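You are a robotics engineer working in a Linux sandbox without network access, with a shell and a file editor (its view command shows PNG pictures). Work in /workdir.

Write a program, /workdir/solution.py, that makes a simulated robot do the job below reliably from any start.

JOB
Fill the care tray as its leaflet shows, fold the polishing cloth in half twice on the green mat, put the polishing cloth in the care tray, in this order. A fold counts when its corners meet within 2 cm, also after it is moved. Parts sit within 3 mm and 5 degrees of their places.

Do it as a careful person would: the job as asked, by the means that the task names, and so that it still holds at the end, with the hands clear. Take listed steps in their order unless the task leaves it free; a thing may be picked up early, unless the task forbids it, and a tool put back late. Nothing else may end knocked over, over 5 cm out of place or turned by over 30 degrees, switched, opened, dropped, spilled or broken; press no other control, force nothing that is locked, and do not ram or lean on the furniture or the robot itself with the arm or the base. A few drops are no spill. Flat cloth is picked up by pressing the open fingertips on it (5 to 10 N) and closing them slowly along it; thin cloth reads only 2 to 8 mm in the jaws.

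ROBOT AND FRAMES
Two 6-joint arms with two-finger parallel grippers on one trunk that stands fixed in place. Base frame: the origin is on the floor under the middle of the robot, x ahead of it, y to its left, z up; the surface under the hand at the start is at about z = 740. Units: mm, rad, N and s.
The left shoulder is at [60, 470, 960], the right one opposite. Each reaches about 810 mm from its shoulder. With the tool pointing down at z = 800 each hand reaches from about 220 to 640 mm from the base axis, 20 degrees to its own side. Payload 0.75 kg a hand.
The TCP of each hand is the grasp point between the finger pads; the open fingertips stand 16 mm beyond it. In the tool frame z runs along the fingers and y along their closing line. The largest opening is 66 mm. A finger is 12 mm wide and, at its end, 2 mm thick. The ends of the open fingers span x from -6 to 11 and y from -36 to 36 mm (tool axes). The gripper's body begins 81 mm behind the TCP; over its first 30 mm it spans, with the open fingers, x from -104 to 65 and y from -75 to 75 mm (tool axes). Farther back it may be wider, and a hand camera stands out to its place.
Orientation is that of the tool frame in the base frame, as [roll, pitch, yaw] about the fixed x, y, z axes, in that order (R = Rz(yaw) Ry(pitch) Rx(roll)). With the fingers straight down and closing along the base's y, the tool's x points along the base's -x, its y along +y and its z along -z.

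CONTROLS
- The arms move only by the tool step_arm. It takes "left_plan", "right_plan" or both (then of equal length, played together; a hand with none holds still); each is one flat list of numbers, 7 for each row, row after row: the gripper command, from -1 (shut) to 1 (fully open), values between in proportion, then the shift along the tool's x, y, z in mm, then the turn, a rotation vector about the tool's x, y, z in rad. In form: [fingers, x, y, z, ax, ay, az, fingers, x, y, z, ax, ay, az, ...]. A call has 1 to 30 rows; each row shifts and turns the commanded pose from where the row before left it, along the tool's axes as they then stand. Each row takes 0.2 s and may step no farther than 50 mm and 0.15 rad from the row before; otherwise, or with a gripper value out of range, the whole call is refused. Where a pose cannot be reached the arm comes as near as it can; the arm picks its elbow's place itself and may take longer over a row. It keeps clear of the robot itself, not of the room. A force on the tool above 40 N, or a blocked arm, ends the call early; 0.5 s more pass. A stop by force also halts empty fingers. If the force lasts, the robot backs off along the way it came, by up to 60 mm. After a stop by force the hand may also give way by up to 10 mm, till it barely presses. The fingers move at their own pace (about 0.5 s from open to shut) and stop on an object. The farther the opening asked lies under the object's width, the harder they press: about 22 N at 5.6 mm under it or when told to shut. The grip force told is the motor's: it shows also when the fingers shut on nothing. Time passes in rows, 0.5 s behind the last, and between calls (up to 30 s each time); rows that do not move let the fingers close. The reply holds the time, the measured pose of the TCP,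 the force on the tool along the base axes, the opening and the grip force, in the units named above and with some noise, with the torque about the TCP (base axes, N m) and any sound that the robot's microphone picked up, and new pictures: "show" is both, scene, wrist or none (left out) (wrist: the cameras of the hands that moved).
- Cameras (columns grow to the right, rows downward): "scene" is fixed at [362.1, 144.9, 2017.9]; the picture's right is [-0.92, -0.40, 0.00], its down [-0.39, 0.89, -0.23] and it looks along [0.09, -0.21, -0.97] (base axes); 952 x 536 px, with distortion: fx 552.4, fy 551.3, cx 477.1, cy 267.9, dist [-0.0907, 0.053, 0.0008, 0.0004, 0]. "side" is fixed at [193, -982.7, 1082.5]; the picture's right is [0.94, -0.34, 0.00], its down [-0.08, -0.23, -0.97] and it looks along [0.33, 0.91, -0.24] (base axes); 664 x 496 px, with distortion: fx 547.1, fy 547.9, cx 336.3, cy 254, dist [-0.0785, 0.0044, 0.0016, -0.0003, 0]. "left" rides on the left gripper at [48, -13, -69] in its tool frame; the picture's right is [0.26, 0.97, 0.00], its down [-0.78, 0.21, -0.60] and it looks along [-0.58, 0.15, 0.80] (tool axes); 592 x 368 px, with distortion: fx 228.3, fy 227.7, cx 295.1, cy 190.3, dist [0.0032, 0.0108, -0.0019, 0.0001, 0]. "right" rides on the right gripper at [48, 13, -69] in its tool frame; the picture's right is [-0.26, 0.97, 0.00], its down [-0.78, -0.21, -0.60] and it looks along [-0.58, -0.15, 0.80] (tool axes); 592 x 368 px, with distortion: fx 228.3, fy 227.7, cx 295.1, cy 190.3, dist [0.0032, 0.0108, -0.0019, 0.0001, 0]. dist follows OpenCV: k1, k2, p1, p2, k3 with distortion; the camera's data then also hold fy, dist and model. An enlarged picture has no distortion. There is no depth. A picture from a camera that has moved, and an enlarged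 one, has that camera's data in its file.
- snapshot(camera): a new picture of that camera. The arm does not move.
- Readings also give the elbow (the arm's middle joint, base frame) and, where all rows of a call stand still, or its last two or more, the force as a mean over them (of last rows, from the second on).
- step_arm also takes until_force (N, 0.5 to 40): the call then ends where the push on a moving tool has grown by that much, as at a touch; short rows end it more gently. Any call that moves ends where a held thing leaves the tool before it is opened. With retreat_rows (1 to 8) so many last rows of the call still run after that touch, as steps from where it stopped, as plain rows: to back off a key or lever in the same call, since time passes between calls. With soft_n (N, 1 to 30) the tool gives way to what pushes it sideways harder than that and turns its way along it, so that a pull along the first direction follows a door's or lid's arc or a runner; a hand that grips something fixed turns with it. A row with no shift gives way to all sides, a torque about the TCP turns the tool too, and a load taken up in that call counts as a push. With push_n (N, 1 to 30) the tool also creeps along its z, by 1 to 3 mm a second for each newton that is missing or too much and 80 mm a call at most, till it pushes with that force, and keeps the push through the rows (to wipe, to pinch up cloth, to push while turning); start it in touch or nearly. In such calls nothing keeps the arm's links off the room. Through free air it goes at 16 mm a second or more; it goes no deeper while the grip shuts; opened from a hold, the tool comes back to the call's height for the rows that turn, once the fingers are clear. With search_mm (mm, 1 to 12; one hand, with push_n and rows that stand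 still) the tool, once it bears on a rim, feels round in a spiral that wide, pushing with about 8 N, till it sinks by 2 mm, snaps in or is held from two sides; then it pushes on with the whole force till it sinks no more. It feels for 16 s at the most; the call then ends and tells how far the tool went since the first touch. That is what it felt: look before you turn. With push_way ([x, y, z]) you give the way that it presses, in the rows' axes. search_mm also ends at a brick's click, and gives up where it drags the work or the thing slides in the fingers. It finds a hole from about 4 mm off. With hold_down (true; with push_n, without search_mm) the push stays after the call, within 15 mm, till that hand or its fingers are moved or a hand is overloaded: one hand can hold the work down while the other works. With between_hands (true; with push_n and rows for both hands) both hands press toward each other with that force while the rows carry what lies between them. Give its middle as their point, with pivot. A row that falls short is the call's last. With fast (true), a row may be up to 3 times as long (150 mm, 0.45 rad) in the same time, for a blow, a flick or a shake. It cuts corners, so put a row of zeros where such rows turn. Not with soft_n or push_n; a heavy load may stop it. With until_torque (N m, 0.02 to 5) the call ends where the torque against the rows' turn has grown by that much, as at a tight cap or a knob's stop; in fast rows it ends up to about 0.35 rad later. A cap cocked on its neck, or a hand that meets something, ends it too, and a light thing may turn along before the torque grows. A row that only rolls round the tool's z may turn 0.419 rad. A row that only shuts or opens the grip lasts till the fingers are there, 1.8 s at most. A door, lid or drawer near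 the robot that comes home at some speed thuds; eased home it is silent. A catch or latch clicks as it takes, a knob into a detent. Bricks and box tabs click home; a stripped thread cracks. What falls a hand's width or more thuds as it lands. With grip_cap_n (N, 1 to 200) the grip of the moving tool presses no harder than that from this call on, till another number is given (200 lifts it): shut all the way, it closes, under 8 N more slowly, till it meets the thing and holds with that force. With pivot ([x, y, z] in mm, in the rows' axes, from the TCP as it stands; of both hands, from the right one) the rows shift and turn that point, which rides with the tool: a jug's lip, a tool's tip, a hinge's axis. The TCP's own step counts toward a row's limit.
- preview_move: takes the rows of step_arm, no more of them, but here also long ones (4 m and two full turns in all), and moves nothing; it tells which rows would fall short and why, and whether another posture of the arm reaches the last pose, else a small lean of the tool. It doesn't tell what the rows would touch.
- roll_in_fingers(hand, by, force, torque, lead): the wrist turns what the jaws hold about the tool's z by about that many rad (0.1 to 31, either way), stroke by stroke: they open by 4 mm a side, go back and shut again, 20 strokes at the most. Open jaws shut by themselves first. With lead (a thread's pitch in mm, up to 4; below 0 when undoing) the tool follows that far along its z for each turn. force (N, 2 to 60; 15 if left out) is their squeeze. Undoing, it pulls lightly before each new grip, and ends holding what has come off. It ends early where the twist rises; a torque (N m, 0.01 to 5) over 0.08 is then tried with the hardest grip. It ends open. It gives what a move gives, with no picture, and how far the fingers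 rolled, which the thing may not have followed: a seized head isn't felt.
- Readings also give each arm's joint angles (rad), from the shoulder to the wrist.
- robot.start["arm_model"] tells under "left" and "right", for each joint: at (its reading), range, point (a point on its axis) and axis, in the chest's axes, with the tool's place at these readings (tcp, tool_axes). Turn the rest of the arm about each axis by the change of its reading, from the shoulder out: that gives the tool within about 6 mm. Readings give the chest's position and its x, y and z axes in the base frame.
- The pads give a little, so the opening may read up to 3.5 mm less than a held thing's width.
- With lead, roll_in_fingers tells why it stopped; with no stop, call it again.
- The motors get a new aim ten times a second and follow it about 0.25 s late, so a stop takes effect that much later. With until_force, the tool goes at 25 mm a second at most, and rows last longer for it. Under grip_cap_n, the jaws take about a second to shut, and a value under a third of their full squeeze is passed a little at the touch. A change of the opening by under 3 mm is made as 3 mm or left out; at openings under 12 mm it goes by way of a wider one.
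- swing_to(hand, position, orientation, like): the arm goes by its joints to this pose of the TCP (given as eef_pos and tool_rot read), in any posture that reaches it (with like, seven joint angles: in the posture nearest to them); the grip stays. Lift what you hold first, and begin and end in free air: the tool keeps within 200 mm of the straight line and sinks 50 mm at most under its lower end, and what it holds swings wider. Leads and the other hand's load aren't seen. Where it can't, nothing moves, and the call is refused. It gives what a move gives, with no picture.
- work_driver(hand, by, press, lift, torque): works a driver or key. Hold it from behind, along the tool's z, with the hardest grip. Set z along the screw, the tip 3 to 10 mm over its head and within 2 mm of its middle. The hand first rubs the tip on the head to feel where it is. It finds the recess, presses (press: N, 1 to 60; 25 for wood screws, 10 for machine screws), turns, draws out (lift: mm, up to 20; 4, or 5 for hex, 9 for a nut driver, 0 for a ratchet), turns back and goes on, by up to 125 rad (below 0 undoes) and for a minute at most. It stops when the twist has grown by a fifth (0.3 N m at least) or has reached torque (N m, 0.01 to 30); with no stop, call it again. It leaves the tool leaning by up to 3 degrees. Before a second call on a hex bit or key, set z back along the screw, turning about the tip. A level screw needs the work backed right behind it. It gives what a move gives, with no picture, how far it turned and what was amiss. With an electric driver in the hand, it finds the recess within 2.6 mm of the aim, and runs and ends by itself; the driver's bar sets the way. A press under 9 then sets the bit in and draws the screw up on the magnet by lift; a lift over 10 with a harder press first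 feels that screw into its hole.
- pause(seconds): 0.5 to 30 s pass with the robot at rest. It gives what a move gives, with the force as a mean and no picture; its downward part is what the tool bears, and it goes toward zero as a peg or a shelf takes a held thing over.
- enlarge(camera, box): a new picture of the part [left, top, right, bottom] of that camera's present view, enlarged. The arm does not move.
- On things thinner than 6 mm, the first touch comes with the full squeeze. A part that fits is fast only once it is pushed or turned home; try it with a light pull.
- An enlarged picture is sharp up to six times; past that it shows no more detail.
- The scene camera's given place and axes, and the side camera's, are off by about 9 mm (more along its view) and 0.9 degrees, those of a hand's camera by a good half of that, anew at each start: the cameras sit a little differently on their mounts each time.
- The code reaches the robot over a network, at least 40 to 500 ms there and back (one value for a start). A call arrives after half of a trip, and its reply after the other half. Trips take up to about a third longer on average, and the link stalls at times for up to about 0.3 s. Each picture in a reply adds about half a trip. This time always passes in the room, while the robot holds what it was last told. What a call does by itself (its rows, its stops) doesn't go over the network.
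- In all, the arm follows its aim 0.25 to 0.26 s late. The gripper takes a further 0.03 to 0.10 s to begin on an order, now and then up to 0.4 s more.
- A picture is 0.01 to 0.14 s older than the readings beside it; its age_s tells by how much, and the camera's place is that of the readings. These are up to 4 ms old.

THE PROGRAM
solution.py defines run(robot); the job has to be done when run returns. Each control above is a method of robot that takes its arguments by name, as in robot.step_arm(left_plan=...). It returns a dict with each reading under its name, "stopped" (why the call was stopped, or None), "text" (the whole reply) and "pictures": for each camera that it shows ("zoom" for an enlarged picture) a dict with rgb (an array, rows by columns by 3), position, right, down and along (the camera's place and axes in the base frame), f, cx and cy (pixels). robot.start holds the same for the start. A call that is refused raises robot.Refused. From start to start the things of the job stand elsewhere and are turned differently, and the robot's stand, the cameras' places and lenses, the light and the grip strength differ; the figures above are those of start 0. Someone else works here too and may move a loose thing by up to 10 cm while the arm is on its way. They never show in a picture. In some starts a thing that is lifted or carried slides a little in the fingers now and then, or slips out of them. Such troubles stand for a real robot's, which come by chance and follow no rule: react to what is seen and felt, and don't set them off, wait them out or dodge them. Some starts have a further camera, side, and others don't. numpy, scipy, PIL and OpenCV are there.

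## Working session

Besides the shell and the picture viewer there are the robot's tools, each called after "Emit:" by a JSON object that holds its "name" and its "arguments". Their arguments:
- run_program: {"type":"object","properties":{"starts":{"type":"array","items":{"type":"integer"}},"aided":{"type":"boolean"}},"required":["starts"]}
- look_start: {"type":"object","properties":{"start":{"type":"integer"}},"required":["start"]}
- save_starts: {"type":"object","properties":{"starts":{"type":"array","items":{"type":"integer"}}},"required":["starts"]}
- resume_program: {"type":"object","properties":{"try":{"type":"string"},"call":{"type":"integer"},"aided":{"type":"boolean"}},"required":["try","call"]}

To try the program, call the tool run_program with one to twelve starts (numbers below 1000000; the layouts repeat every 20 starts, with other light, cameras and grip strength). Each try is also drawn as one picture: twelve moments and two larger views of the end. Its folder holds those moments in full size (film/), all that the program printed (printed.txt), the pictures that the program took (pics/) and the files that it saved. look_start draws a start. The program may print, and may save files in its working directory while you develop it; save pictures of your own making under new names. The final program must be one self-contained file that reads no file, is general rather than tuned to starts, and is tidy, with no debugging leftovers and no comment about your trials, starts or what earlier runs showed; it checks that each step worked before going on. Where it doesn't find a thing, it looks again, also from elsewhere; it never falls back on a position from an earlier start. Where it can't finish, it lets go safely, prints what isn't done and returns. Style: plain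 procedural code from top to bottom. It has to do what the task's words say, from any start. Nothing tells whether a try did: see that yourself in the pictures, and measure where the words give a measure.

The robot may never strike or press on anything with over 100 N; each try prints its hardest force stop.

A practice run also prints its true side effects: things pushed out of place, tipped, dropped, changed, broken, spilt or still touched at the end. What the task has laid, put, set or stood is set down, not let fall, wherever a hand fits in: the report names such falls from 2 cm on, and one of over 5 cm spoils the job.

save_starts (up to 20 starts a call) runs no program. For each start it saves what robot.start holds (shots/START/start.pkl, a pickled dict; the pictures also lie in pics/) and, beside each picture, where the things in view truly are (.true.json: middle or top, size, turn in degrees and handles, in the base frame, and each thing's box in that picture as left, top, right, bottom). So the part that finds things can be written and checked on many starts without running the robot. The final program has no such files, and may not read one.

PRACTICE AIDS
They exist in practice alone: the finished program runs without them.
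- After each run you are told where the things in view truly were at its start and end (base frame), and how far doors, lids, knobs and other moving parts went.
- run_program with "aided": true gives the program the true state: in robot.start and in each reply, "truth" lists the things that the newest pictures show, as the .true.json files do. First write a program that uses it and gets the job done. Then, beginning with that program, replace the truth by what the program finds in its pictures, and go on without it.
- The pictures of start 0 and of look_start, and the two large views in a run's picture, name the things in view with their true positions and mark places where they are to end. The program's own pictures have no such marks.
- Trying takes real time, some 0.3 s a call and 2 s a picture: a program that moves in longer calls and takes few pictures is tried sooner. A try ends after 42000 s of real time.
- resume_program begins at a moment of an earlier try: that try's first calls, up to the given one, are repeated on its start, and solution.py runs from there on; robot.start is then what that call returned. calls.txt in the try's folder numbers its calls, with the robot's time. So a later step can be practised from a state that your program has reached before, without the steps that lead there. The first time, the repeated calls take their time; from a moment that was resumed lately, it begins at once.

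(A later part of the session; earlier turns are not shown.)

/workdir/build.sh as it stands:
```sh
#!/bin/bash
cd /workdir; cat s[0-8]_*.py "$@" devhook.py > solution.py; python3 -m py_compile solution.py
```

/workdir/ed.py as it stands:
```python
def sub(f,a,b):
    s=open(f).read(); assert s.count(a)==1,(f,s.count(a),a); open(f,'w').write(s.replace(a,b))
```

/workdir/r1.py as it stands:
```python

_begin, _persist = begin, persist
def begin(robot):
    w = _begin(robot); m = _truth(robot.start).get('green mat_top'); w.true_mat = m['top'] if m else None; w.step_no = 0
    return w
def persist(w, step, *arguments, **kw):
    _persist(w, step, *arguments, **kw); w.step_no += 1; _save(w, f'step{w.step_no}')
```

```bash
cd /workdir && sed -n 1,40p s3_survey.py; cat devhook.py | head -120
```

```text
# ---------------------------------------------------------------- finding the bench

def begin(robot):
    """Everything that the program knows: the arms, the cameras, and the unknowns with their spread."""
    start = robot.start
    w = SimpleNamespace(
        robot=robot, reading=start, arms={hand: make_arm(start, hand) for hand in HANDS},
        lenses={name: make_view(start["pictures"][name], name) for name in ("scene",) + HANDS},
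        casts={},                   # each camera's colour of the mat
        first_look=None,            # the scene before anything was moved
        state=np.zeros(UNKNOWNS),
        parts={},                   # the pose of each thing that is not in a hand
        seated=[],                  # the parts that sit in their holes
        misses=[],                  # where a hand has gone for a part in vain
        scooped_again=False,
        lower_edge=np.zeros(3),     # a point of the edge onto which the second fold was laid,
        leftward=np.zeros(3),       # the way across the cloth from there,
        overhang=0.0)               # and how far the upper layers jut out over that edge
    joint_spread = np.radians([1.2, 1.0, 1.0, 2.0, 2.0, 2.0, 0.4, 0.4, 0.4])
    arm_spread = np.r_[joint_spread, [1.5] * 6, np.radians([0.5] * 3), SLACK_SPREAD]
    w.spread = np.diag(np.r_[40, 40, 2, 0.1, 40, 40, 0.1, [8] * 3, np.radians([0.8] * 3), arm_spread, arm_spread] ** 2)
    w.state[2] = BENCH_Z
    for hand in HANDS:
        w.arms[hand].lens = np.linalg.inv(read_pose(w, hand)) @ w.lenses[hand].told
    return w


def ground_grid(middle, half, step, height):
    """Points of a level grid: rows run along x, columns along y."""
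    xs, ys = (np.arange(-half[k], half[k] + step / 2, step) + middle[k] for k in (0, 1))
    return np.stack(np.broadcast_arrays(xs[:, None], ys[None], float(height)), -1)


def colours_at(view, points):
    """Log colours at these points; NaN where they are hidden or out of the picture."""
    return sample(np.where(view.hidden[..., None], np.float32(np.nan), view.log), project(view, points))


def against_mat(w, view, points):
    """The log red, green and blue at these points, balanced so that the mat would be grey."""


# ================================================================ development only
import pickle as _pickle, time as _time, traceback as _tb
np.set_printoptions(precision=2, suppress=True, linewidth=170)
import builtins as _b
def note(*a): _b.print(*a, file=open('notes.txt', 'a'))
class _Logger:
    def __init__(s, robot):
        s._r = robot; s.start = robot.start; s.Refused = robot.Refused; s.log = [('start', {}, s._pack(robot.start))]
    def _pack(s, r):
        d = dict(r); d['pictures'] = {}
        for c, p in (r.get('pictures') or {}).items():
            p = dict(p); p['png'] = cv2.imencode('.png', p.pop('rgb')[:, :, ::-1], [cv2.IMWRITE_PNG_COMPRESSION, 1])[1]; d['pictures'][c] = p
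        return d
    def __getattr__(s, name):
        def f(**kw):
            r = getattr(s._r, name)(**kw)
            if r.get('stopped') and 'as was asked' not in r['stopped']: note('   !!', len(s.log), r['stopped'][:110])
            s.log.append((name, kw, s._pack(r))); return r
        return f
def _truth(r): return {t['name'].replace('touch up ', '').replace('filler ', '') + ('_top' if 'top' in t else ''): t for t in r.get('truth', [])}
_run = run
def run(robot):
    if getattr(robot, 'replaying', False) is True: return _run(robot)
    lg = _Logger(robot); t = _time.process_time()
    try: _run(lg)
    except Exception: _tb.print_exc()
    finally:
        _pickle.dump(lg.log, open('log.pkl', 'wb')); print('cpu', round(_time.process_time() - t, 1))
def _save(w, name):
    d = dict(vars(w)); n = len(w.robot.log) - 1 + getattr(w, 'calls0', 0); d.pop('robot'); d.pop('reading'); d['calls0'] = n
    _pickle.dump(d, open(f'ckpt_{name}.pkl', 'wb')); note('checkpoint', name, 'after call', n)
def _load(robot, run, name):
    import glob
    w = SimpleNamespace(**_pickle.load(open(glob.glob(f'/workdir/runs/{run}/ckpt_{name}.pkl')[0], 'rb')))
    w.robot, w.reading = robot, robot.start
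    for a in w.arms.values(): vars(a).setdefault('holds', None); vars(a).setdefault('held', None); vars(a).setdefault('load', 0.0); vars(a).setdefault('barred', []); vars(a).setdefault('trail', [])
    for v in w.lenses.values(): vars(v).setdefault('size', np.array(v.hidden.shape[::-1]))
    vars(w).setdefault('first_look', w.lenses['scene']); vars(w).setdefault('scooped_again', False); vars(w).setdefault('casts', {}); vars(w).setdefault('misses', [])
    return w
def _snap(w, cam='scene', around=None):
    if around is None: return call(w, 'snapshot', camera=cam)
    v = make_view(w.sidepic, cam) if cam == 'side' else w.lenses[cam]
    v.pose = v.told
    px = project(v, around); size = np.array(v.rgb.shape[1::-1]); half = size / 2 * np.clip((np.ptp(px, axis=0) / size).max(), 1 / 6, 0.9)
    mid = np.clip((px.min(0) + px.max(0)) / 2, half, size - half)
    return call(w, 'enlarge', camera=cam, box=[float(x) for x in np.r_[mid - half, mid + half]])
def _state(w, hands=HANDS):
    return ' '.join(f"{h[0]}: p{true_pose(w, h)[:3, 3].round(1)} F{np.array(w.reading[h + '_force'])} gap {w.reading[h + '_finger_gap']} {w.reading[h + '_finger_force']}" for h in hands)
def _mine(w, r, p):
    m = _truth(r).get('green mat_top'); w.true_mat = m['top'] if m else w.true_mat
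    return carry(mat_pose(w), np.array(p, float) - w.true_mat + [0, 0, 2])
def _corners(w, tag=''):
    r = _snap(w, 'scene', carry(mat_pose(w), oblong((0, -100, 0), (200, 330), 2)[:, 0])); c = _truth(r).get('polishing cloth')
    if c is None: note(tag, 'cloth not seen'); return None
    C = _mine(w, r, c['own_corners']); w.hull = _mine(w, r, c['corners']); note(tag, C.round().astype(int).tolist(), 'hull', w.hull[:, :2].round().astype(int).tolist(), c['top_z'], c['lies_open']); return C
def _side(w):
    if w.sidepic is not None: _snap(w, 'side', carry(mat_pose(w), oblong((0, -100, 50), (200, 200), 2)[:, 0]))

def _last_truth(w):
    for _, _, r in w.robot.log[::-1]:
        if r.get('pictures'): return r
def _judge(w, tag, snap=False):
    if 'truth' not in w.robot.start: return
    if snap: _snap(w, 'scene', carry(mat_pose(w), oblong((0, 0, 0), (200, 220), 2)[:, 0]))
    r = _last_truth(w); c = _truth(r).get('polishing cloth')
    if c is None: note(tag, 'cloth not seen'); return
    C = _mine(w, r, c['own_corners']); d = lambda a, b: (C[a] - C[b]).round().astype(int).tolist(); n = lambda a, b: round(float(np.linalg.norm(C[a] - C[b])))
    if tag == 'FOLD1': note(tag, 'gaps', n(0, 3), n(1, 2), d(0, 3), d(1, 2), 'top', c['top_z'])
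    else: note(tag, 'worst', max(n(a, b) for a in range(4) for b in range(a)), 'from FR: NR', d(1, 2), 'NL', d(0, 2), 'FL', d(3, 2), 'top', c['top_z'])
    if tag == 'BAY': note('   hull in bay', (carry(np.linalg.inv(tray_pose(w)), _mine(w, r, c['corners']))[:, :2] - [BAY_MIDDLE, 0]).round().tolist())
def _hang(w):
    if 'truth' not in w.robot.start: return
    r = _snap(w, 'scene', carry(mat_pose(w), oblong((0, 0, 80), (200, 220), 2)[:, 0])); c = _truth(r).get('polishing cloth')
    if c is None: return
    C = _mine(w, r, c['own_corners']); note('   HANG near, far', [round(true_pose(w, h)[2, 3] - C[k, 2]) for h, k in (('left', 0), ('left', 3), ('right', 1), ('right', 2))])
def _fake(w):
    w.seated = list(PARTS); w.parts = {n: hole_pose(w, n) for n in PARTS}
    for _, _, r in w.robot.log:
        m = _truth(r).get('green mat_top')
        if m: w.true_mat = m['top']

def _film(w, hand):
    if not getattr(w, 'film', False): return
    p = true_pose(w, hand)[:3, 3]; note('   film', _state(w, [hand]))
    _snap(w, 'side', np.array([p + (x, y, z) for x in (-110, 110) for y in (-60, 60) for z in (min(-90, 730 - p[2]), 50)])); _snap(w, hand); _judge(w, '   now')
def _sidepic(w):
    import json
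    d = json.load(open('/workdir/runs/033_start12/pics/000_side.json')); L = _pickle.load(open('/workdir/runs/033_start12/log.pkl', 'rb'))
    p = dict(L[0][2]['pictures']['side']); p['rgb'] = cv2.imdecode(p['png'], 1); w.sidepic = p; w.film = True

def _start_no():
    import os
    return int(os.getcwd().split('start')[-1].split('_')[0])
def _own(w):
    r = _snap(w, 'scene', carry(mat_pose(w), oblong((-60, 0, 0), (140, 200), 2)[:, 0])); c = _truth(r).get('polishing cloth')
    return _mine(w, r, c['own_corners'])

def _close0(w, hand):
    if getattr(w, 'close', False): look(w, hand, carry(true_pose(w, hand), [(x, y, 0) for x in (-25, 25) for y in (-45, 45)]))

_PEEKS = []
def _peek(w, hand, edge, inward, v):
    _PEEKS.append((edge, inward, v.pose, v.focal, v.centre, v.rgb, v.hidden, w.casts[hand])); _pickle.dump(_PEEKS, open('peeks.pkl', 'wb'))
def _shot(w, hand):
    look(w, hand, carry(true_pose(w, hand), [(x, y, z) for x in (-25, 25) for y in (-70, 70) for z in (-10, 40)]))
def _limit(w):
    T = _truth(w.robot.start); m = w.true_mat; lim = 99
    for n, t in T.items():
        if n in PARTS and t['centre'][0] < m[0] + 25 + max(0, 467 - m[0]) - 30 + t['size'][0] / 2: lim = min(lim, t['centre'][1] - t['size'][0] / 2 - 5 - (m[1] + 150))
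    w.pull_limit = lim; note('pull limit', lim)

_RIDGES = []
def _ridge(w, hand):
    v = look(w, hand, carry(true_pose(w, hand), [(x, y, 0) for x in (-10, 35) for y in (-30, 30)]))
    _RIDGES.append((hand, true_pose(w, hand), v.pose, v.focal, v.centre, cv2.imencode('.png', v.rgb)[1], np.packbits(v.hidden), w.casts[hand])); _pickle.dump(_RIDGES, open('ridges.pkl', 'wb'))

_CORN = []
def _keep_corner(w, v, corner, tag):
```

```bash
cd /workdir && cat > /tmp/e.py <<'EOF'
from ed import sub
sub('s3_survey.py','''        leftward=np.zeros(3),       # the way across the cloth from there,
''','''        lower_corner=np.zeros(3),   # the far end of that edge,
        leftward=np.zeros(3),       # the way across the cloth from there,
''')
EOF
PYTHONPATH=. python3 /tmp/e.py; for s in 541 547 548 550; do echo == $s; sed -n '/plan \[/,/fold 2/p' runs/121_start$s/notes.txt | cut -c1-170; done
```

```text
== 541
   plan [-6.55 10.    0.  ] 39.0 [0, 16]
   plan [-6.55 20.    0.  ] 39.0 [0, 16]
   plan [-6.55  0.    0.  ] 45.0 [0, 16]
   plan [ -6.55 -10.     0.  ] 45.0 [0, 16]
   plan [ -6.55 -20.     0.  ] 51.0 [0, 24]
   outside 0
   land left [-1.9  2.9]
   land left [ 0.3 -2.4]
   land left [ 0.4 -1.1]
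   closed 2.3 10
   weak 2.3 10.1
   shut 2.0 25
   land right [-0.8 -0.8]
   closed 2.3 11
   weak 2.3 10.7
   shut 2.0 25
   hang 247.6 [2.0, 25.4, 2.0, 24.9]
   HANG near, far [116, 130, 135, 132]
   cloth [[-160, 147], [-165, -137], [-24, -137], [-24, 148]] area 403
FOLD1 gaps 26 9 [-24, 9, 0] [1, 9, -2] top 769.0
checkpoint step10 after call 299
   cloth [[-160, 147], [-165, -138], [-24, -137], [-24, 148]] area 403
fold 2: left lean 0 tilt 24 pull 90 length 292
== 547
   plan [41.73 10.    0.  ] 27.0 [16, 8]
   plan [41.73 20.    0.  ] 21.0 [16, 8]
   plan [41.73  0.    0.  ] 24.0 [16, 8]
   plan [ 41.73 -10.     0.  ] 24.0 [16, 8]
   outside 0
   land left [-0.4  2.2]
   closed 2.6 4
   shut 2.2 25
   land right [-1.6 -3.5]
   land right [1.5 4. ]
   land right [ 0.8 -0.3]
   closed 2.6 7
   weak 2.4 5.7
   shut 2.2 22
   hang 238.6 [2.2, 25.0, 2.2, 20.5]
   HANG near, far [147, 110, 135, 133]
   cloth [[-121, 159], [-118, -126], [25, -126], [4, 170]] area 401
FOLD1 gaps 16 11 [10, -11, -7] [0, -11, -2] top 760.0
checkpoint step10 after call 289
   cloth [[-121, 159], [-118, -126], [25, -126], [4, 170]] area 401
fold 2: left lean 0 tilt 12 pull 30 length 291
== 548
   plan [-7.26 10.    0.  ] 15.0 [inf, 0]
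   plan [-7.26 20.    0.  ] 12.0 [inf, 0]
   plan [-7.26  0.    0.  ] 15.0 [inf, 0]
   plan [ -7.26 -10.     0.  ] 15.0 [16, 0]
   plan [ -7.26 -20.     0.  ] 18.0 [16, 0]
   outside 0
   land left [-0.8  0.8]
   closed 2.6 6
   weak 2.6 6.0
   shut 2.1 24
   land right [ 0.9 -0.8]
   closed 7.8 3
   shut 2.1 23
   hang 249.4 [2.1, 23.5, 2.1, 23.2]
   HANG near, far [133, 131, 132, 131]
   cloth [[-168, 134], [-165, -154], [-24, -151], [-26, 136]] area 416
FOLD1 gaps 3 3 [0, -2, -2] [-2, -2, -1] top 751.0
checkpoint step10 after call 285
   cloth [[-168, 134], [-165, -154], [-24, -151], [-26, 136]] area 416
fold 2: left lean 0 tilt 0 pull 30 length 288
== 550
   plan [-8.07 10.    0.  ] 18.0 [16, 0]
   plan [-8.07 20.    0.  ] 18.0 [16, 0]
   plan [-8.07  0.    0.  ] 21.0 [16, 0]
   plan [ -8.07 -10.     0.  ] 21.0 [16, 8]
   plan [ -8.07 -20.     0.  ] 21.0 [8, 8]
   outside 0
   land left [-1.5  0.8]
   closed 2.6 10
   weak 2.2 8.8
   shut 2.2 27
   land right [1.1 1.2]
   closed 2.6 11
   weak 2.2 11.8
   shut 2.2 23
   hang 248.3 [1.9, 27.4, 2.2, 23.3]
   HANG near, far [133, 129, 135, 133]
   cloth [[-169, 153], [-168, -131], [-25, -131], [-26, 157]] area 419
FOLD1 gaps 3 2 [-1, -2, -2] [-2, -1, -1] top 748.0
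checkpoint step10 after call 314
   cloth [[-169, 153], [-168, -131], [-25, -131], [-26, 157]] area 419
fold 2: left lean 0 tilt 0 pull 60 length 288
```

```bash
cd /workdir && ./build.sh r1.py && cat tt.sh
```

```text
#!/bin/bash
# compact whole-job summary
cd /workdir; n=$(ls runs | tail -1 | cut -d_ -f1); for d in runs/${1:-$n}_*; do
echo -n "${d##*start} seat$(grep -c 'checkpoint step[2-8] ' $d/notes.txt) "
grep -E 'FOLD|swept|lifted|BAY|SETBACK|overhang|layers|limit|!! short' $d/notes.txt | sed -E 's/ top [0-9.]+//; s/from FR: //; s/swept \[ *(\S+) +(\S+) *\].*/sw\2/; s/(FOLD1) gaps ([0-9]+ [0-9]+).*/F1 \2/; s/, /,/g; s/carry: lean ([0-9]+).0 overhang/| oh/; s/lifted /l/; s/SETBACK the /!/; s/SETBACK /!/; s/worst //; s/layers.*shift (\[.*\]) apart/sh\1 ap/; s/!! [0-9]+ stopped.*limit.*/FORCE/; s/!! short.*/SHORT/; s/FOLD2/F2/; s/N[RL] |FL //g' | tr '\n' ' ' | tr -s ' '; grep -E "Error|Stopped|could not" $d/printed.txt | cut -c1-120 | tr '\n' ' '; echo; done
```

Emit:
{"name": "run_program", "arguments": {"starts": [580,581,582,583,585,587,588,590,593,595,596,600], "aided": true}}

```text
start 580: the program ran to its end; ended at 731 s after 346 calls; force stops 0; side effects: none; picture: runs/122_start580/film.png
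truly, at the start (base frame, mm): polish tin middle [408.0, 77.0, 759.0], turned 51.0 degrees; oil bottle middle [417.0, 250.0, 784.0], turned 156.0 degrees; wax brush middle [477.0, 109.0, 781.0], turned 90.0 degrees; beech touch up pen middle [550.0, 120.0, 792.0], turned -90.0 degrees; white touch up pen middle [550.0, 200.0, 792.0], turned -90.0 degrees; beech filler stick middle [453.0, 163.0, 770.0], turned -42.0 degrees; white filler stick middle [630.0, 123.0, 770.0], turned 21.0 degrees; polishing cloth middle [532.0, -113.0, 744.0], its own corners [[380.0, 14.0, 743.0], [397.0, -263.0, 743.0], [683.0, -231.0, 743.0], [668.0, 24.0, 743.0]], 94% lying open; green mat top [520.0, -115.0, 742.0], turned -90.0 degrees; care tray top [576.0, -420.0, 744.0], turned -90.0 degrees; care tray middle [520.0, -420.0, 755.0], turned -90.0 degrees; small drawer box middle [620.0, 480.0, 762.0], turned -90.0 degrees
truly, at the end (base frame, mm): polish tin middle [398.0, -355.0, 764.0], turned 31.0 degrees; oil bottle middle [446.0, -401.0, 790.0], turned 107.0 degrees; wax brush middle [383.0, -416.0, 787.0], turned 32.0 degrees; beech touch up pen middle [450.0, -455.0, 794.0], turned -128.0 degrees; white touch up pen middle [449.0, -500.0, 794.0], turned -137.0 degrees; beech filler stick middle [396.0, -456.0, 776.0], turned -90.0 degrees; white filler stick middle [395.0, -500.0, 776.0], turned -90.0 degrees; polishing cloth middle [572.0, -433.0, 748.0], its own corners [[642.0, -500.0, 751.0], [637.0, -495.0, 745.0], [639.0, -496.0, 747.0], [639.0, -505.0, 749.0]], 27% lying open; green mat top [520.0, -115.0, 742.0], turned -90.0 degrees; care tray top [576.0, -420.0, 744.0], turned -90.0 degrees; riser side middle [415.0, -730.0, 780.0], turned 90.0 degrees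; riser divider middle [485.0, -730.0, 780.0], turned 90.0 degrees; care tray middle [520.0, -420.0, 755.0], turned -90.0 degrees; riser side middle [555.0, -730.0, 780.0], turned 90.0 degrees
The parts and the folded cloth are in the tray.
cpu 50.3

start 581: the program ran to its end; ended at 910 s after 379 calls; force stops 0; side effects: none; picture: runs/122_start581/film.png
truly, at the start (base frame, mm): polish tin middle [390.0, 226.0, 758.0], turned -56.0 degrees; oil bottle middle [627.0, 172.0, 784.0], turned 140.0 degrees; wax brush middle [643.0, 236.0, 781.0], turned -105.0 degrees; beech touch up pen middle [500.0, 170.0, 792.0], turned -90.0 degrees; white touch up pen middle [500.0, 250.0, 792.0], turned -90.0 degrees; beech filler stick middle [301.0, 187.0, 770.0], turned 121.0 degrees; white filler stick middle [412.0, 150.0, 770.0], turned -106.0 degrees; polishing cloth middle [482.0, -29.0, 744.0], its own corners [[330.0, 98.0, 743.0], [348.0, -179.0, 743.0], [633.0, -147.0, 743.0], [618.0, 108.0, 743.0]], 94% lying open; green mat top [470.0, -65.0, 742.0], turned -90.0 degrees; care tray top [526.0, -370.0, 744.0], turned -90.0 degrees; small drawer box middle [570.0, 530.0, 762.0], turned -90.0 degrees; care tray middle [470.0, -370.0, 755.0], turned -90.0 degrees
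truly, at the end (base frame, mm): polish tin middle [348.0, -305.0, 764.0], turned -102.0 degrees; oil bottle middle [396.0, -351.0, 790.0], turned 48.0 degrees; wax brush middle [332.0, -365.0, 787.0], turned 146.0 degrees; beech touch up pen middle [400.0, -405.0, 794.0], turned -146.0 degrees; white touch up pen middle [399.0, -449.0, 794.0], turned -142.0 degrees; beech filler stick middle [345.0, -407.0, 776.0], turned 90.0 degrees; white filler stick middle [345.0, -450.0, 776.0], turned -90.0 degrees; polishing cloth middle [517.0, -379.0, 748.0], its own corners [[580.0, -448.0, 752.0], [579.0, -447.0, 745.0], [578.0, -455.0, 747.0], [578.0, -454.0, 749.0]], 26% lying open; green mat top [470.0, -65.0, 742.0], turned -90.0 degrees; care tray top [526.0, -370.0, 744.0], turned -90.0 degrees; riser side middle [365.0, -680.0, 780.0], turned 90.0 degrees; riser divider middle [435.0, -680.0, 780.0], turned 90.0 degrees; riser side middle [505.0, -680.0, 780.0], turned 90.0 degrees; care tray middle [470.0, -370.0, 755.0], turned -90.0 degrees; small drawer box middle [570.0, 530.0, 762.0], turned -90.0 degrees
The parts and the folded cloth are in the tray.
cpu 52.3

start 582: the program ran to its end; ended at 860 s after 360 calls; force stops 0; side effects: none; picture: runs/122_start582/film.png
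truly, at the start (base frame, mm): polish tin middle [659.0, 257.0, 758.0], turned -84.0 degrees; oil bottle middle [431.0, 317.0, 784.0], turned -110.0 degrees; wax brush middle [576.0, 201.0, 781.0], turned 81.0 degrees; beech touch up pen middle [500.0, 220.0, 792.0], turned -90.0 degrees; white touch up pen middle [500.0, 300.0, 792.0], turned -90.0 degrees; beech filler stick middle [585.0, 294.0, 770.0], turned -67.0 degrees; white filler stick middle [360.0, 213.0, 770.0], turned 85.0 degrees; polishing cloth middle [479.0, -26.0, 745.0], its own corners [[321.0, 93.0, 743.0], [353.0, -183.0, 743.0], [636.0, -136.0, 743.0], [608.0, 118.0, 743.0]], 94% lying open; green mat top [470.0, -15.0, 742.0], turned -90.0 degrees; care tray top [526.0, -320.0, 744.0], turned -90.0 degrees; care tray middle [470.0, -320.0, 755.0], turned -90.0 degrees
truly, at the end (base frame, mm): polish tin middle [347.0, -255.0, 764.0], turned -139.0 degrees; oil bottle middle [396.0, -300.0, 790.0], turned -180.0 degrees; wax brush middle [331.0, -316.0, 787.0], turned 39.0 degrees; beech touch up pen middle [400.0, -355.0, 794.0], turned -124.0 degrees; white touch up pen middle [399.0, -401.0, 794.0], turned -143.0 degrees; beech filler stick middle [344.0, -356.0, 776.0], turned -89.0 degrees; white filler stick middle [345.0, -400.0, 776.0], turned 89.0 degrees; polishing cloth middle [528.0, -333.0, 748.0], its own corners [[592.0, -398.0, 753.0], [592.0, -403.0, 745.0], [593.0, -405.0, 747.0], [589.0, -404.0, 751.0]], 26% lying open; green mat top [470.0, -15.0, 742.0], turned -90.0 degrees; care tray top [525.0, -320.0, 744.0], turned -90.0 degrees; riser side middle [365.0, -630.0, 780.0], turned 90.0 degrees; riser divider middle [435.0, -630.0, 780.0], turned 90.0 degrees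; riser side middle [505.0, -630.0, 780.0], turned 90.0 degrees; care tray middle [469.0, -320.0, 755.0], turned -90.0 degrees; small drawer box middle [570.0, 580.0, 762.0], turned -90.0 degrees
The parts and the folded cloth are in the tray.
cpu 47.5

start 583: the program ran to its end; ended at 773 s after 343 calls; force stops 0; side effects: none; picture: runs/122_start583/film.png
truly, at the start (base frame, mm): polish tin middle [368.0, 330.0, 758.0], turned -145.0 degrees; oil bottle middle [591.0, 291.0, 784.0], turned 178.0 degrees; wax brush middle [396.0, 414.0, 781.0], turned 82.0 degrees; beech touch up pen middle [500.0, 270.0, 792.0], turned -90.0 degrees; white touch up pen middle [500.0, 350.0, 792.0], turned -90.0 degrees; beech filler stick middle [425.0, 257.0, 770.0], turned -60.0 degrees; white filler stick middle [314.0, 255.0, 770.0], turned 44.0 degrees; polishing cloth middle [479.0, 44.0, 744.0], its own corners [[339.0, 185.0, 743.0], [331.0, -93.0, 743.0], [618.0, -87.0, 743.0], [627.0, 168.0, 743.0]], 94% lying open; green mat top [470.0, 35.0, 742.0], turned -90.0 degrees; care tray top [526.0, -270.0, 744.0], turned -90.0 degrees; care tray middle [470.0, -270.0, 755.0], turned -90.0 degrees
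truly, at the end (base frame, mm): polish tin middle [347.0, -204.0, 764.0], turned 174.0 degrees; oil bottle middle [396.0, -249.0, 790.0], turned 116.0 degrees; wax brush middle [331.0, -265.0, 787.0], turned 14.0 degrees; beech touch up pen middle [400.0, -306.0, 794.0], turned -136.0 degrees; white touch up pen middle [399.0, -350.0, 794.0], turned -149.0 degrees; beech filler stick middle [344.0, -306.0, 776.0], turned -90.0 degrees; white filler stick middle [344.0, -350.0, 776.0], turned 90.0 degrees; polishing cloth middle [523.0, -283.0, 748.0], its own corners [[587.0, -349.0, 752.0], [581.0, -357.0, 745.0], [582.0, -359.0, 747.0], [585.0, -355.0, 749.0]], 26% lying open; green mat top [470.0, 35.0, 742.0], turned -90.0 degrees; care tray top [525.0, -270.0, 744.0], turned -90.0 degrees; riser side middle [365.0, -580.0, 780.0], turned 90.0 degrees; riser divider middle [435.0, -580.0, 780.0], turned 90.0 degrees; riser side middle [505.0, -580.0, 780.0], turned 90.0 degrees; small drawer box middle [570.0, 630.0, 762.0], turned -90.0 degrees; care tray middle [469.0, -270.0, 755.0], turned -90.0 degrees
The parts and the folded cloth are in the tray.
cpu 48.4

start 585: the program ran to its end; ended at 758 s after 339 calls; force stops 0; side effects: none; picture: runs/122_start585/film.png
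truly, at the start (base frame, mm): polish tin middle [612.0, 318.0, 758.0], turned -7.0 degrees; oil bottle middle [294.0, 393.0, 784.0], turned -30.0 degrees; wax brush middle [376.0, 255.0, 781.0], turned -67.0 degrees; beech touch up pen middle [450.0, 220.0, 792.0], turned -90.0 degrees; white touch up pen middle [450.0, 300.0, 792.0], turned -90.0 degrees; beech filler stick middle [528.0, 281.0, 770.0], turned -44.0 degrees; white filler stick middle [427.0, 367.0, 770.0], turned -178.0 degrees; polishing cloth middle [425.0, -5.0, 744.0], its own corners [[283.0, 133.0, 743.0], [280.0, -144.0, 743.0], [566.0, -134.0, 743.0], [571.0, 122.0, 743.0]], 93% lying open; green mat top [420.0, -15.0, 742.0], turned -90.0 degrees; care tray top [476.0, -320.0, 744.0], turned -90.0 degrees; small drawer box middle [520.0, 580.0, 762.0], turned -90.0 degrees; care tray middle [420.0, -320.0, 755.0], turned -90.0 degrees
truly, at the end (base frame, mm): polish tin middle [299.0, -254.0, 764.0], turned -75.0 degrees; oil bottle middle [345.0, -299.0, 790.0], turned -135.0 degrees; wax brush middle [282.0, -318.0, 787.0], turned -150.0 degrees; beech touch up pen middle [349.0, -356.0, 794.0], turned -124.0 degrees; white touch up pen middle [349.0, -400.0, 794.0], turned -113.0 degrees; beech filler stick middle [294.0, -357.0, 776.0], turned -90.0 degrees; white filler stick middle [294.0, -400.0, 776.0], turned 89.0 degrees; polishing cloth middle [470.0, -332.0, 748.0], its own corners [[538.0, -395.0, 752.0], [538.0, -394.0, 746.0], [536.0, -403.0, 748.0], [538.0, -399.0, 750.0]], 26% lying open; green mat top [420.0, -15.0, 742.0], turned -90.0 degrees; care tray top [476.0, -320.0, 744.0], turned -90.0 degrees; riser side middle [315.0, -630.0, 780.0], turned 90.0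 degrees; riser divider middle [385.0, -630.0, 780.0], turned 90.0 degrees; riser side middle [455.0, -630.0, 780.0], turned 90.0 degrees; small drawer box middle [520.0, 580.0, 762.0], turned -90.0 degrees; care tray middle [420.0, -320.0, 755.0], turned -90.0 degrees; riser back middle [615.0, -710.0, 780.0], turned -90.0 degrees
The parts and the folded cloth are in the tray.
cpu 47.3

start 587: the program ran to its end; ended at 731 s after 346 calls; force stops 0; side effects: none; picture: runs/122_start587/film.png
truly, at the start (base frame, mm): polish tin middle [297.0, 352.0, 758.0], turned -122.0 degrees; oil bottle middle [494.0, 353.0, 784.0], turned -66.0 degrees; wax brush middle [674.0, 273.0, 781.0], turned -173.0 degrees; beech touch up pen middle [450.0, 270.0, 792.0], turned -90.0 degrees; white touch up pen middle [450.0, 350.0, 792.0], turned -90.0 degrees; beech filler stick middle [375.0, 408.0, 770.0], turned 78.0 degrees; white filler stick middle [296.0, 229.0, 770.0], turned 102.0 degrees; polishing cloth middle [425.0, 51.0, 744.0], its own corners [[266.0, 169.0, 743.0], [299.0, -107.0, 743.0], [582.0, -59.0, 743.0], [553.0, 196.0, 743.0]], 94% lying open; green mat top [420.0, 35.0, 742.0], turned -90.0 degrees; care tray top [476.0, -270.0, 744.0], turned -90.0 degrees; care tray middle [420.0, -270.0, 755.0], turned -90.0 degrees
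truly, at the end (base frame, mm): polish tin middle [298.0, -204.0, 764.0], turned 154.0 degrees; oil bottle middle [347.0, -249.0, 790.0], turned -133.0 degrees; wax brush middle [282.0, -265.0, 787.0], turned 76.0 degrees; beech touch up pen middle [350.0, -305.0, 794.0], turned -143.0 degrees; white touch up pen middle [351.0, -350.0, 794.0], turned -140.0 degrees; beech filler stick middle [296.0, -306.0, 776.0], turned 91.0 degrees; white filler stick middle [295.0, -350.0, 776.0], turned 88.0 degrees; polishing cloth middle [476.0, -283.0, 748.0], its own corners [[543.0, -345.0, 751.0], [542.0, -349.0, 745.0], [544.0, -352.0, 747.0], [543.0, -349.0, 749.0]], 26% lying open; green mat top [420.0, 35.0, 742.0], turned -90.0 degrees; care tray top [476.0, -270.0, 744.0], turned -90.0 degrees; riser side middle [315.0, -580.0, 780.0], turned 90.0 degrees; riser divider middle [385.0, -580.0, 780.0], turned 90.0 degrees; riser side middle [455.0, -580.0, 780.0], turned 90.0 degrees; small drawer box middle [520.0, 630.0, 762.0], turned -90.0 degrees; care tray middle [420.0, -270.0, 755.0], turned -90.0 degrees; riser back middle [615.0, -660.0, 780.0], turned -90.0 degrees
The parts and the folded cloth are in the tray.
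cpu 50.1

start 588: the program ran to its end; ended at 900 s after 366 calls; force stops 0; side effects: none; picture: runs/122_start588/film.png
truly, at the start (base frame, mm): polish tin middle [384.0, 371.0, 758.0], turned 94.0 degrees; oil bottle middle [541.0, 319.0, 784.0], turned -16.0 degrees; wax brush middle [461.0, 475.0, 781.0], turned 172.0 degrees; beech touch up pen middle [500.0, 320.0, 792.0], turned -90.0 degrees; white touch up pen middle [500.0, 400.0, 792.0], turned -90.0 degrees; beech filler stick middle [667.0, 292.0, 770.0], turned 77.0 degrees; white filler stick middle [645.0, 460.0, 770.0], turned -85.0 degrees; polishing cloth middle [481.0, 89.0, 744.0], its own corners [[327.0, 214.0, 743.0], [349.0, -63.0, 743.0], [634.0, -27.0, 743.0], [615.0, 228.0, 743.0]], 94% lying open; green mat top [470.0, 85.0, 742.0], turned -90.0 degrees; care tray top [526.0, -220.0, 744.0], turned -90.0 degrees; care tray middle [470.0, -220.0, 755.0], turned -90.0 degrees
truly, at the end (base frame, mm): polish tin middle [348.0, -153.0, 764.0], turned 28.0 degrees; oil bottle middle [396.0, -200.0, 790.0], turned -88.0 degrees; wax brush middle [332.0, -217.0, 787.0], turned 49.0 degrees; beech touch up pen middle [399.0, -256.0, 794.0], turned -154.0 degrees; white touch up pen middle [399.0, -301.0, 794.0], turned -127.0 degrees; beech filler stick middle [346.0, -256.0, 776.0], turned 90.0 degrees; white filler stick middle [345.0, -301.0, 776.0], turned -92.0 degrees; polishing cloth middle [525.0, -239.0, 748.0], its own corners [[593.0, -302.0, 752.0], [593.0, -308.0, 745.0], [593.0, -309.0, 747.0], [588.0, -309.0, 750.0]], 27% lying open; green mat top [470.0, 85.0, 742.0], turned -90.0 degrees; care tray top [526.0, -220.0, 744.0], turned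 -90.0 degrees; riser side middle [365.0, -530.0, 780.0], turned 90.0 degrees; riser divider middle [435.0, -530.0, 780.0], turned 90.0 degrees; riser side middle [505.0, -530.0, 780.0], turned 90.0 degrees; small drawer box middle [570.0, 680.0, 762.0], turned -90.0 degrees
The parts and the folded cloth are in the tray.
cpu 50.9

start 590: the program ran to its end; ended at 1027 s after 441 calls; force stops 0; side effects: none; picture: runs/122_start590/film.png
truly, at the start (base frame, mm): polish tin middle [328.0, 380.0, 758.0], turned -175.0 degrees; oil bottle middle [584.0, 407.0, 784.0], turned 143.0 degrees; wax brush middle [694.0, 265.0, 781.0], turned 14.0 degrees; beech touch up pen middle [500.0, 270.0, 792.0], turned -90.0 degrees; white touch up pen middle [500.0, 350.0, 792.0], turned -90.0 degrees; beech filler stick middle [383.0, 291.0, 770.0], turned -90.0 degrees; white filler stick middle [324.0, 458.0, 770.0], turned 32.0 degrees; polishing cloth middle [482.0, 60.0, 744.0], its own corners [[338.0, 196.0, 743.0], [339.0, -82.0, 743.0], [625.0, -67.0, 743.0], [626.0, 188.0, 743.0]], 95% lying open; green mat top [470.0, 35.0, 742.0], turned -90.0 degrees; care tray top [526.0, -270.0, 744.0], turned -90.0 degrees; care tray middle [470.0, -270.0, 755.0], turned -90.0 degrees
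truly, at the end (base frame, mm): polish tin middle [348.0, -205.0, 764.0], turned -180.0 degrees; oil bottle middle [397.0, -250.0, 790.0], turned 50.0 degrees; wax brush middle [332.0, -265.0, 787.0], turned -94.0 degrees; beech touch up pen middle [401.0, -305.0, 794.0], turned -133.0 degrees; white touch up pen middle [399.0, -350.0, 794.0], turned -134.0 degrees; beech filler stick middle [345.0, -306.0, 776.0], turned -90.0 degrees; white filler stick middle [345.0, -350.0, 776.0], turned -91.0 degrees; polishing cloth middle [521.0, -286.0, 749.0], its own corners [[585.0, -348.0, 753.0], [589.0, -356.0, 745.0], [589.0, -357.0, 747.0], [587.0, -355.0, 752.0]], 26% lying open; green mat top [470.0, 35.0, 742.0], turned -90.0 degrees; care tray top [526.0, -270.0, 744.0], turned -90.0 degrees; riser side middle [365.0, -580.0, 780.0], turned 90.0 degrees; riser divider middle [435.0, -580.0, 780.0], turned 90.0 degrees; riser side middle [505.0, -580.0, 780.0], turned 90.0 degrees; small drawer box middle [570.0, 630.0, 762.0], turned -90.0 degrees; care tray middle [470.0, -270.0, 755.0], turned -90.0 degrees
Trying again: the left hand did not get the cloth.
Trying again: the left hand may hold only the upper layer.
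Trying again: the left hand did not get the cloth.
Trying again: the left hand did not get the cloth.
The parts and the folded cloth are in the tray.
cpu 50.5

start 593: the program ran to its end; ended at 876 s after 374 calls; force stops 0; side effects: none; picture: runs/122_start593/film.png
truly, at the start (base frame, mm): polish tin middle [644.0, 268.0, 758.0], turned -165.0 degrees; oil bottle middle [691.0, 182.0, 784.0], turned -3.0 degrees; wax brush middle [467.0, 283.0, 781.0], turned -112.0 degrees; beech touch up pen middle [550.0, 220.0, 792.0], turned -90.0 degrees; white touch up pen middle [550.0, 300.0, 792.0], turned -90.0 degrees; beech filler stick middle [400.0, 352.0, 770.0], turned -49.0 degrees; white filler stick middle [613.0, 350.0, 770.0], turned -53.0 degrees; polishing cloth middle [528.0, -30.0, 744.0], its own corners [[375.0, 96.0, 743.0], [394.0, -181.0, 743.0], [679.0, -148.0, 743.0], [664.0, 108.0, 743.0]], 94% lying open; green mat top [520.0, -15.0, 742.0], turned -90.0 degrees; care tray top [576.0, -320.0, 744.0], turned -90.0 degrees
truly, at the end (base frame, mm): polish tin middle [394.0, -256.0, 764.0], turned -152.0 degrees; oil bottle middle [443.0, -302.0, 790.0], turned -77.0 degrees; wax brush middle [379.0, -317.0, 787.0], turned 161.0 degrees; beech touch up pen middle [446.0, -356.0, 794.0], turned -134.0 degrees; white touch up pen middle [445.0, -402.0, 794.0], turned -141.0 degrees; beech filler stick middle [391.0, -357.0, 776.0], turned -90.0 degrees; white filler stick middle [391.0, -402.0, 776.0], turned -90.0 degrees; polishing cloth middle [570.0, -338.0, 748.0], its own corners [[640.0, -397.0, 753.0], [641.0, -404.0, 745.0], [641.0, -405.0, 747.0], [638.0, -403.0, 751.0]], 26% lying open; green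 mat top [520.0, -15.0, 742.0], turned -90.0 degrees; care tray top [573.0, -322.0, 744.0], turned -90.0 degrees; riser side middle [415.0, -630.0, 780.0], turned 90.0 degrees; riser divider middle [485.0, -630.0, 780.0], turned 90.0 degrees; riser side middle [555.0, -630.0, 780.0], turned 90.0 degrees; care tray middle [517.0, -322.0, 755.0], turned -90.0 degrees; small drawer box middle [620.0, 580.0, 762.0], turned -90.0 degrees
The parts and the folded cloth are in the tray.
cpu 51.2

start 595: the program ran to its end; ended at 705 s after 356 calls; force stops 0; side effects: none; picture: runs/122_start595/film.png
truly, at the start (base frame, mm): polish tin middle [390.0, 294.0, 758.0], turned 108.0 degrees; oil bottle middle [647.0, 421.0, 784.0], turned -108.0 degrees; wax brush middle [400.0, 411.0, 781.0], turned 1.0 degrees; beech touch up pen middle [550.0, 270.0, 792.0], turned -90.0 degrees; white touch up pen middle [550.0, 350.0, 792.0], turned -90.0 degrees; beech filler stick middle [559.0, 443.0, 770.0], turned -35.0 degrees; white filler stick middle [465.0, 431.0, 770.0], turned -3.0 degrees; polishing cloth middle [518.0, 74.0, 744.0], its own corners [[364.0, 198.0, 743.0], [387.0, -79.0, 743.0], [671.0, -41.0, 743.0], [651.0, 214.0, 743.0]], 94% lying open; green mat top [520.0, 35.0, 742.0], turned -90.0 degrees; care tray top [576.0, -270.0, 744.0], turned -90.0 degrees; care tray middle [520.0, -270.0, 755.0], turned -90.0 degrees
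truly, at the end (base frame, mm): polish tin middle [397.0, -204.0, 764.0], turned 82.0 degrees; oil bottle middle [446.0, -250.0, 790.0], turned 155.0 degrees; wax brush middle [382.0, -266.0, 787.0], turned -104.0 degrees; beech touch up pen middle [450.0, -304.0, 794.0], turned -137.0 degrees; white touch up pen middle [450.0, -349.0, 794.0], turned -120.0 degrees; beech filler stick middle [395.0, -306.0, 776.0], turned -90.0 degrees; white filler stick middle [395.0, -350.0, 776.0], turned -88.0 degrees; polishing cloth middle [577.0, -281.0, 749.0], its own corners [[637.0, -344.0, 756.0], [596.0, -328.0, 745.0], [639.0, -350.0, 745.0], [636.0, -348.0, 752.0]], 27% lying open; green mat top [520.0, 35.0, 742.0], turned -90.0 degrees; care tray top [576.0, -270.0, 744.0], turned -90.0 degrees; riser side middle [415.0, -580.0, 780.0], turned 90.0 degrees; riser divider middle [485.0, -580.0, 780.0], turned 90.0 degrees; riser side middle [555.0, -580.0, 780.0], turned 90.0 degrees; small drawer box middle [620.0, 630.0, 762.0], turned -90.0 degrees
The parts and the folded cloth are in the tray.
cpu 47.5

start 596: the program ran to its end; ended at 741 s after 349 calls; force stops 0; side effects: none; picture: runs/122_start596/film.png
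truly, at the start (base frame, mm): polish tin middle [367.0, 372.0, 758.0], turned 59.0 degrees; oil bottle middle [636.0, 325.0, 784.0], turned 17.0 degrees; wax brush middle [593.0, 218.0, 781.0], turned -108.0 degrees; beech touch up pen middle [500.0, 220.0, 792.0], turned -90.0 degrees; white touch up pen middle [500.0, 300.0, 792.0], turned -90.0 degrees; beech filler stick middle [320.0, 290.0, 770.0], turned 153.0 degrees; white filler stick middle [435.0, 239.0, 770.0], turned 122.0 degrees; polishing cloth middle [474.0, -17.0, 744.0], its own corners [[310.0, 94.0, 743.0], [356.0, -180.0, 743.0], [636.0, -119.0, 743.0], [595.0, 133.0, 743.0]], 94% lying open; green mat top [470.0, -15.0, 742.0], turned -90.0 degrees; care tray top [526.0, -320.0, 744.0], turned -90.0 degrees; care tray middle [470.0, -320.0, 755.0], turned -90.0 degrees; small drawer box middle [570.0, 580.0, 762.0], turned -90.0 degrees
truly, at the end (base frame, mm): polish tin middle [348.0, -255.0, 764.0], turned -5.0 degrees; oil bottle middle [397.0, -300.0, 790.0], turned -69.0 degrees; wax brush middle [332.0, -316.0, 787.0], turned -175.0 degrees; beech touch up pen middle [400.0, -356.0, 794.0], turned -135.0 degrees; white touch up pen middle [400.0, -400.0, 794.0], turned -132.0 degrees; beech filler stick middle [345.0, -356.0, 776.0], turned 91.0 degrees; white filler stick middle [345.0, -400.0, 776.0], turned 89.0 degrees; polishing cloth middle [526.0, -333.0, 748.0], its own corners [[588.0, -399.0, 751.0], [589.0, -402.0, 745.0], [586.0, -406.0, 746.0], [589.0, -404.0, 750.0]], 26% lying open; green mat top [470.0, -15.0, 742.0], turned -90.0 degrees; care tray top [526.0, -320.0, 744.0], turned -90.0 degrees; riser side middle [365.0, -630.0, 780.0], turned 90.0 degrees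; riser divider middle [435.0, -630.0, 780.0], turned 90.0 degrees; riser side middle [505.0, -630.0, 780.0], turned 90.0 degrees; care tray middle [470.0, -320.0, 755.0], turned -90.0 degrees; small drawer box middle [570.0, 580.0, 762.0], turned -90.0 degrees
The parts and the folded cloth are in the tray.
cpu 46.2

start 600: the program ran to its end; ended at 673 s after 339 calls; force stops 0; side effects: none; picture: runs/122_start600/film.png
truly, at the start (base frame, mm): polish tin middle [408.0, 77.0, 759.0], turned 51.0 degrees; oil bottle middle [417.0, 250.0, 784.0], turned 156.0 degrees; wax brush middle [477.0, 109.0, 781.0], turned 90.0 degrees; beech touch up pen middle [550.0, 120.0, 792.0], turned -90.0 degrees; white touch up pen middle [550.0, 200.0, 792.0], turned -90.0 degrees; beech filler stick middle [453.0, 163.0, 770.0], turned -42.0 degrees; white filler stick middle [630.0, 123.0, 770.0], turned 21.0 degrees; polishing cloth middle [532.0, -113.0, 744.0], its own corners [[380.0, 14.0, 743.0], [397.0, -263.0, 743.0], [683.0, -231.0, 743.0], [668.0, 24.0, 743.0]], 94% lying open; green mat top [520.0, -115.0, 742.0], turned -90.0 degrees; care tray top [576.0, -420.0, 744.0], turned -90.0 degrees; care tray middle [520.0, -420.0, 755.0], turned -90.0 degrees; small drawer box middle [620.0, 480.0, 762.0], turned -90.0 degrees
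truly, at the end (base frame, mm): polish tin middle [399.0, -354.0, 764.0], turned 12.0 degrees; oil bottle middle [446.0, -401.0, 790.0], turned 100.0 degrees; wax brush middle [382.0, -416.0, 787.0], turned 45.0 degrees; beech touch up pen middle [449.0, -456.0, 794.0], turned -137.0 degrees; white touch up pen middle [449.0, -500.0, 794.0], turned -127.0 degrees; beech filler stick middle [394.0, -456.0, 776.0], turned -89.0 degrees; white filler stick middle [395.0, -500.0, 776.0], turned -90.0 degrees; polishing cloth middle [576.0, -437.0, 749.0], its own corners [[644.0, -501.0, 751.0], [633.0, -506.0, 745.0], [638.0, -509.0, 747.0], [641.0, -506.0, 749.0]], 25% lying open; green mat top [520.0, -115.0, 742.0], turned -90.0 degrees; care tray top [576.0, -420.0, 744.0], turned -90.0 degrees; riser side middle [415.0, -730.0, 780.0], turned 90.0 degrees; riser divider middle [485.0, -730.0, 780.0], turned 90.0 degrees; care tray middle [520.0, -420.0, 755.0], turned -90.0 degrees; riser side middle [555.0, -730.0, 780.0], turned 90.0 degrees
The parts and the folded cloth are in the tray.
cpu 49.2
```

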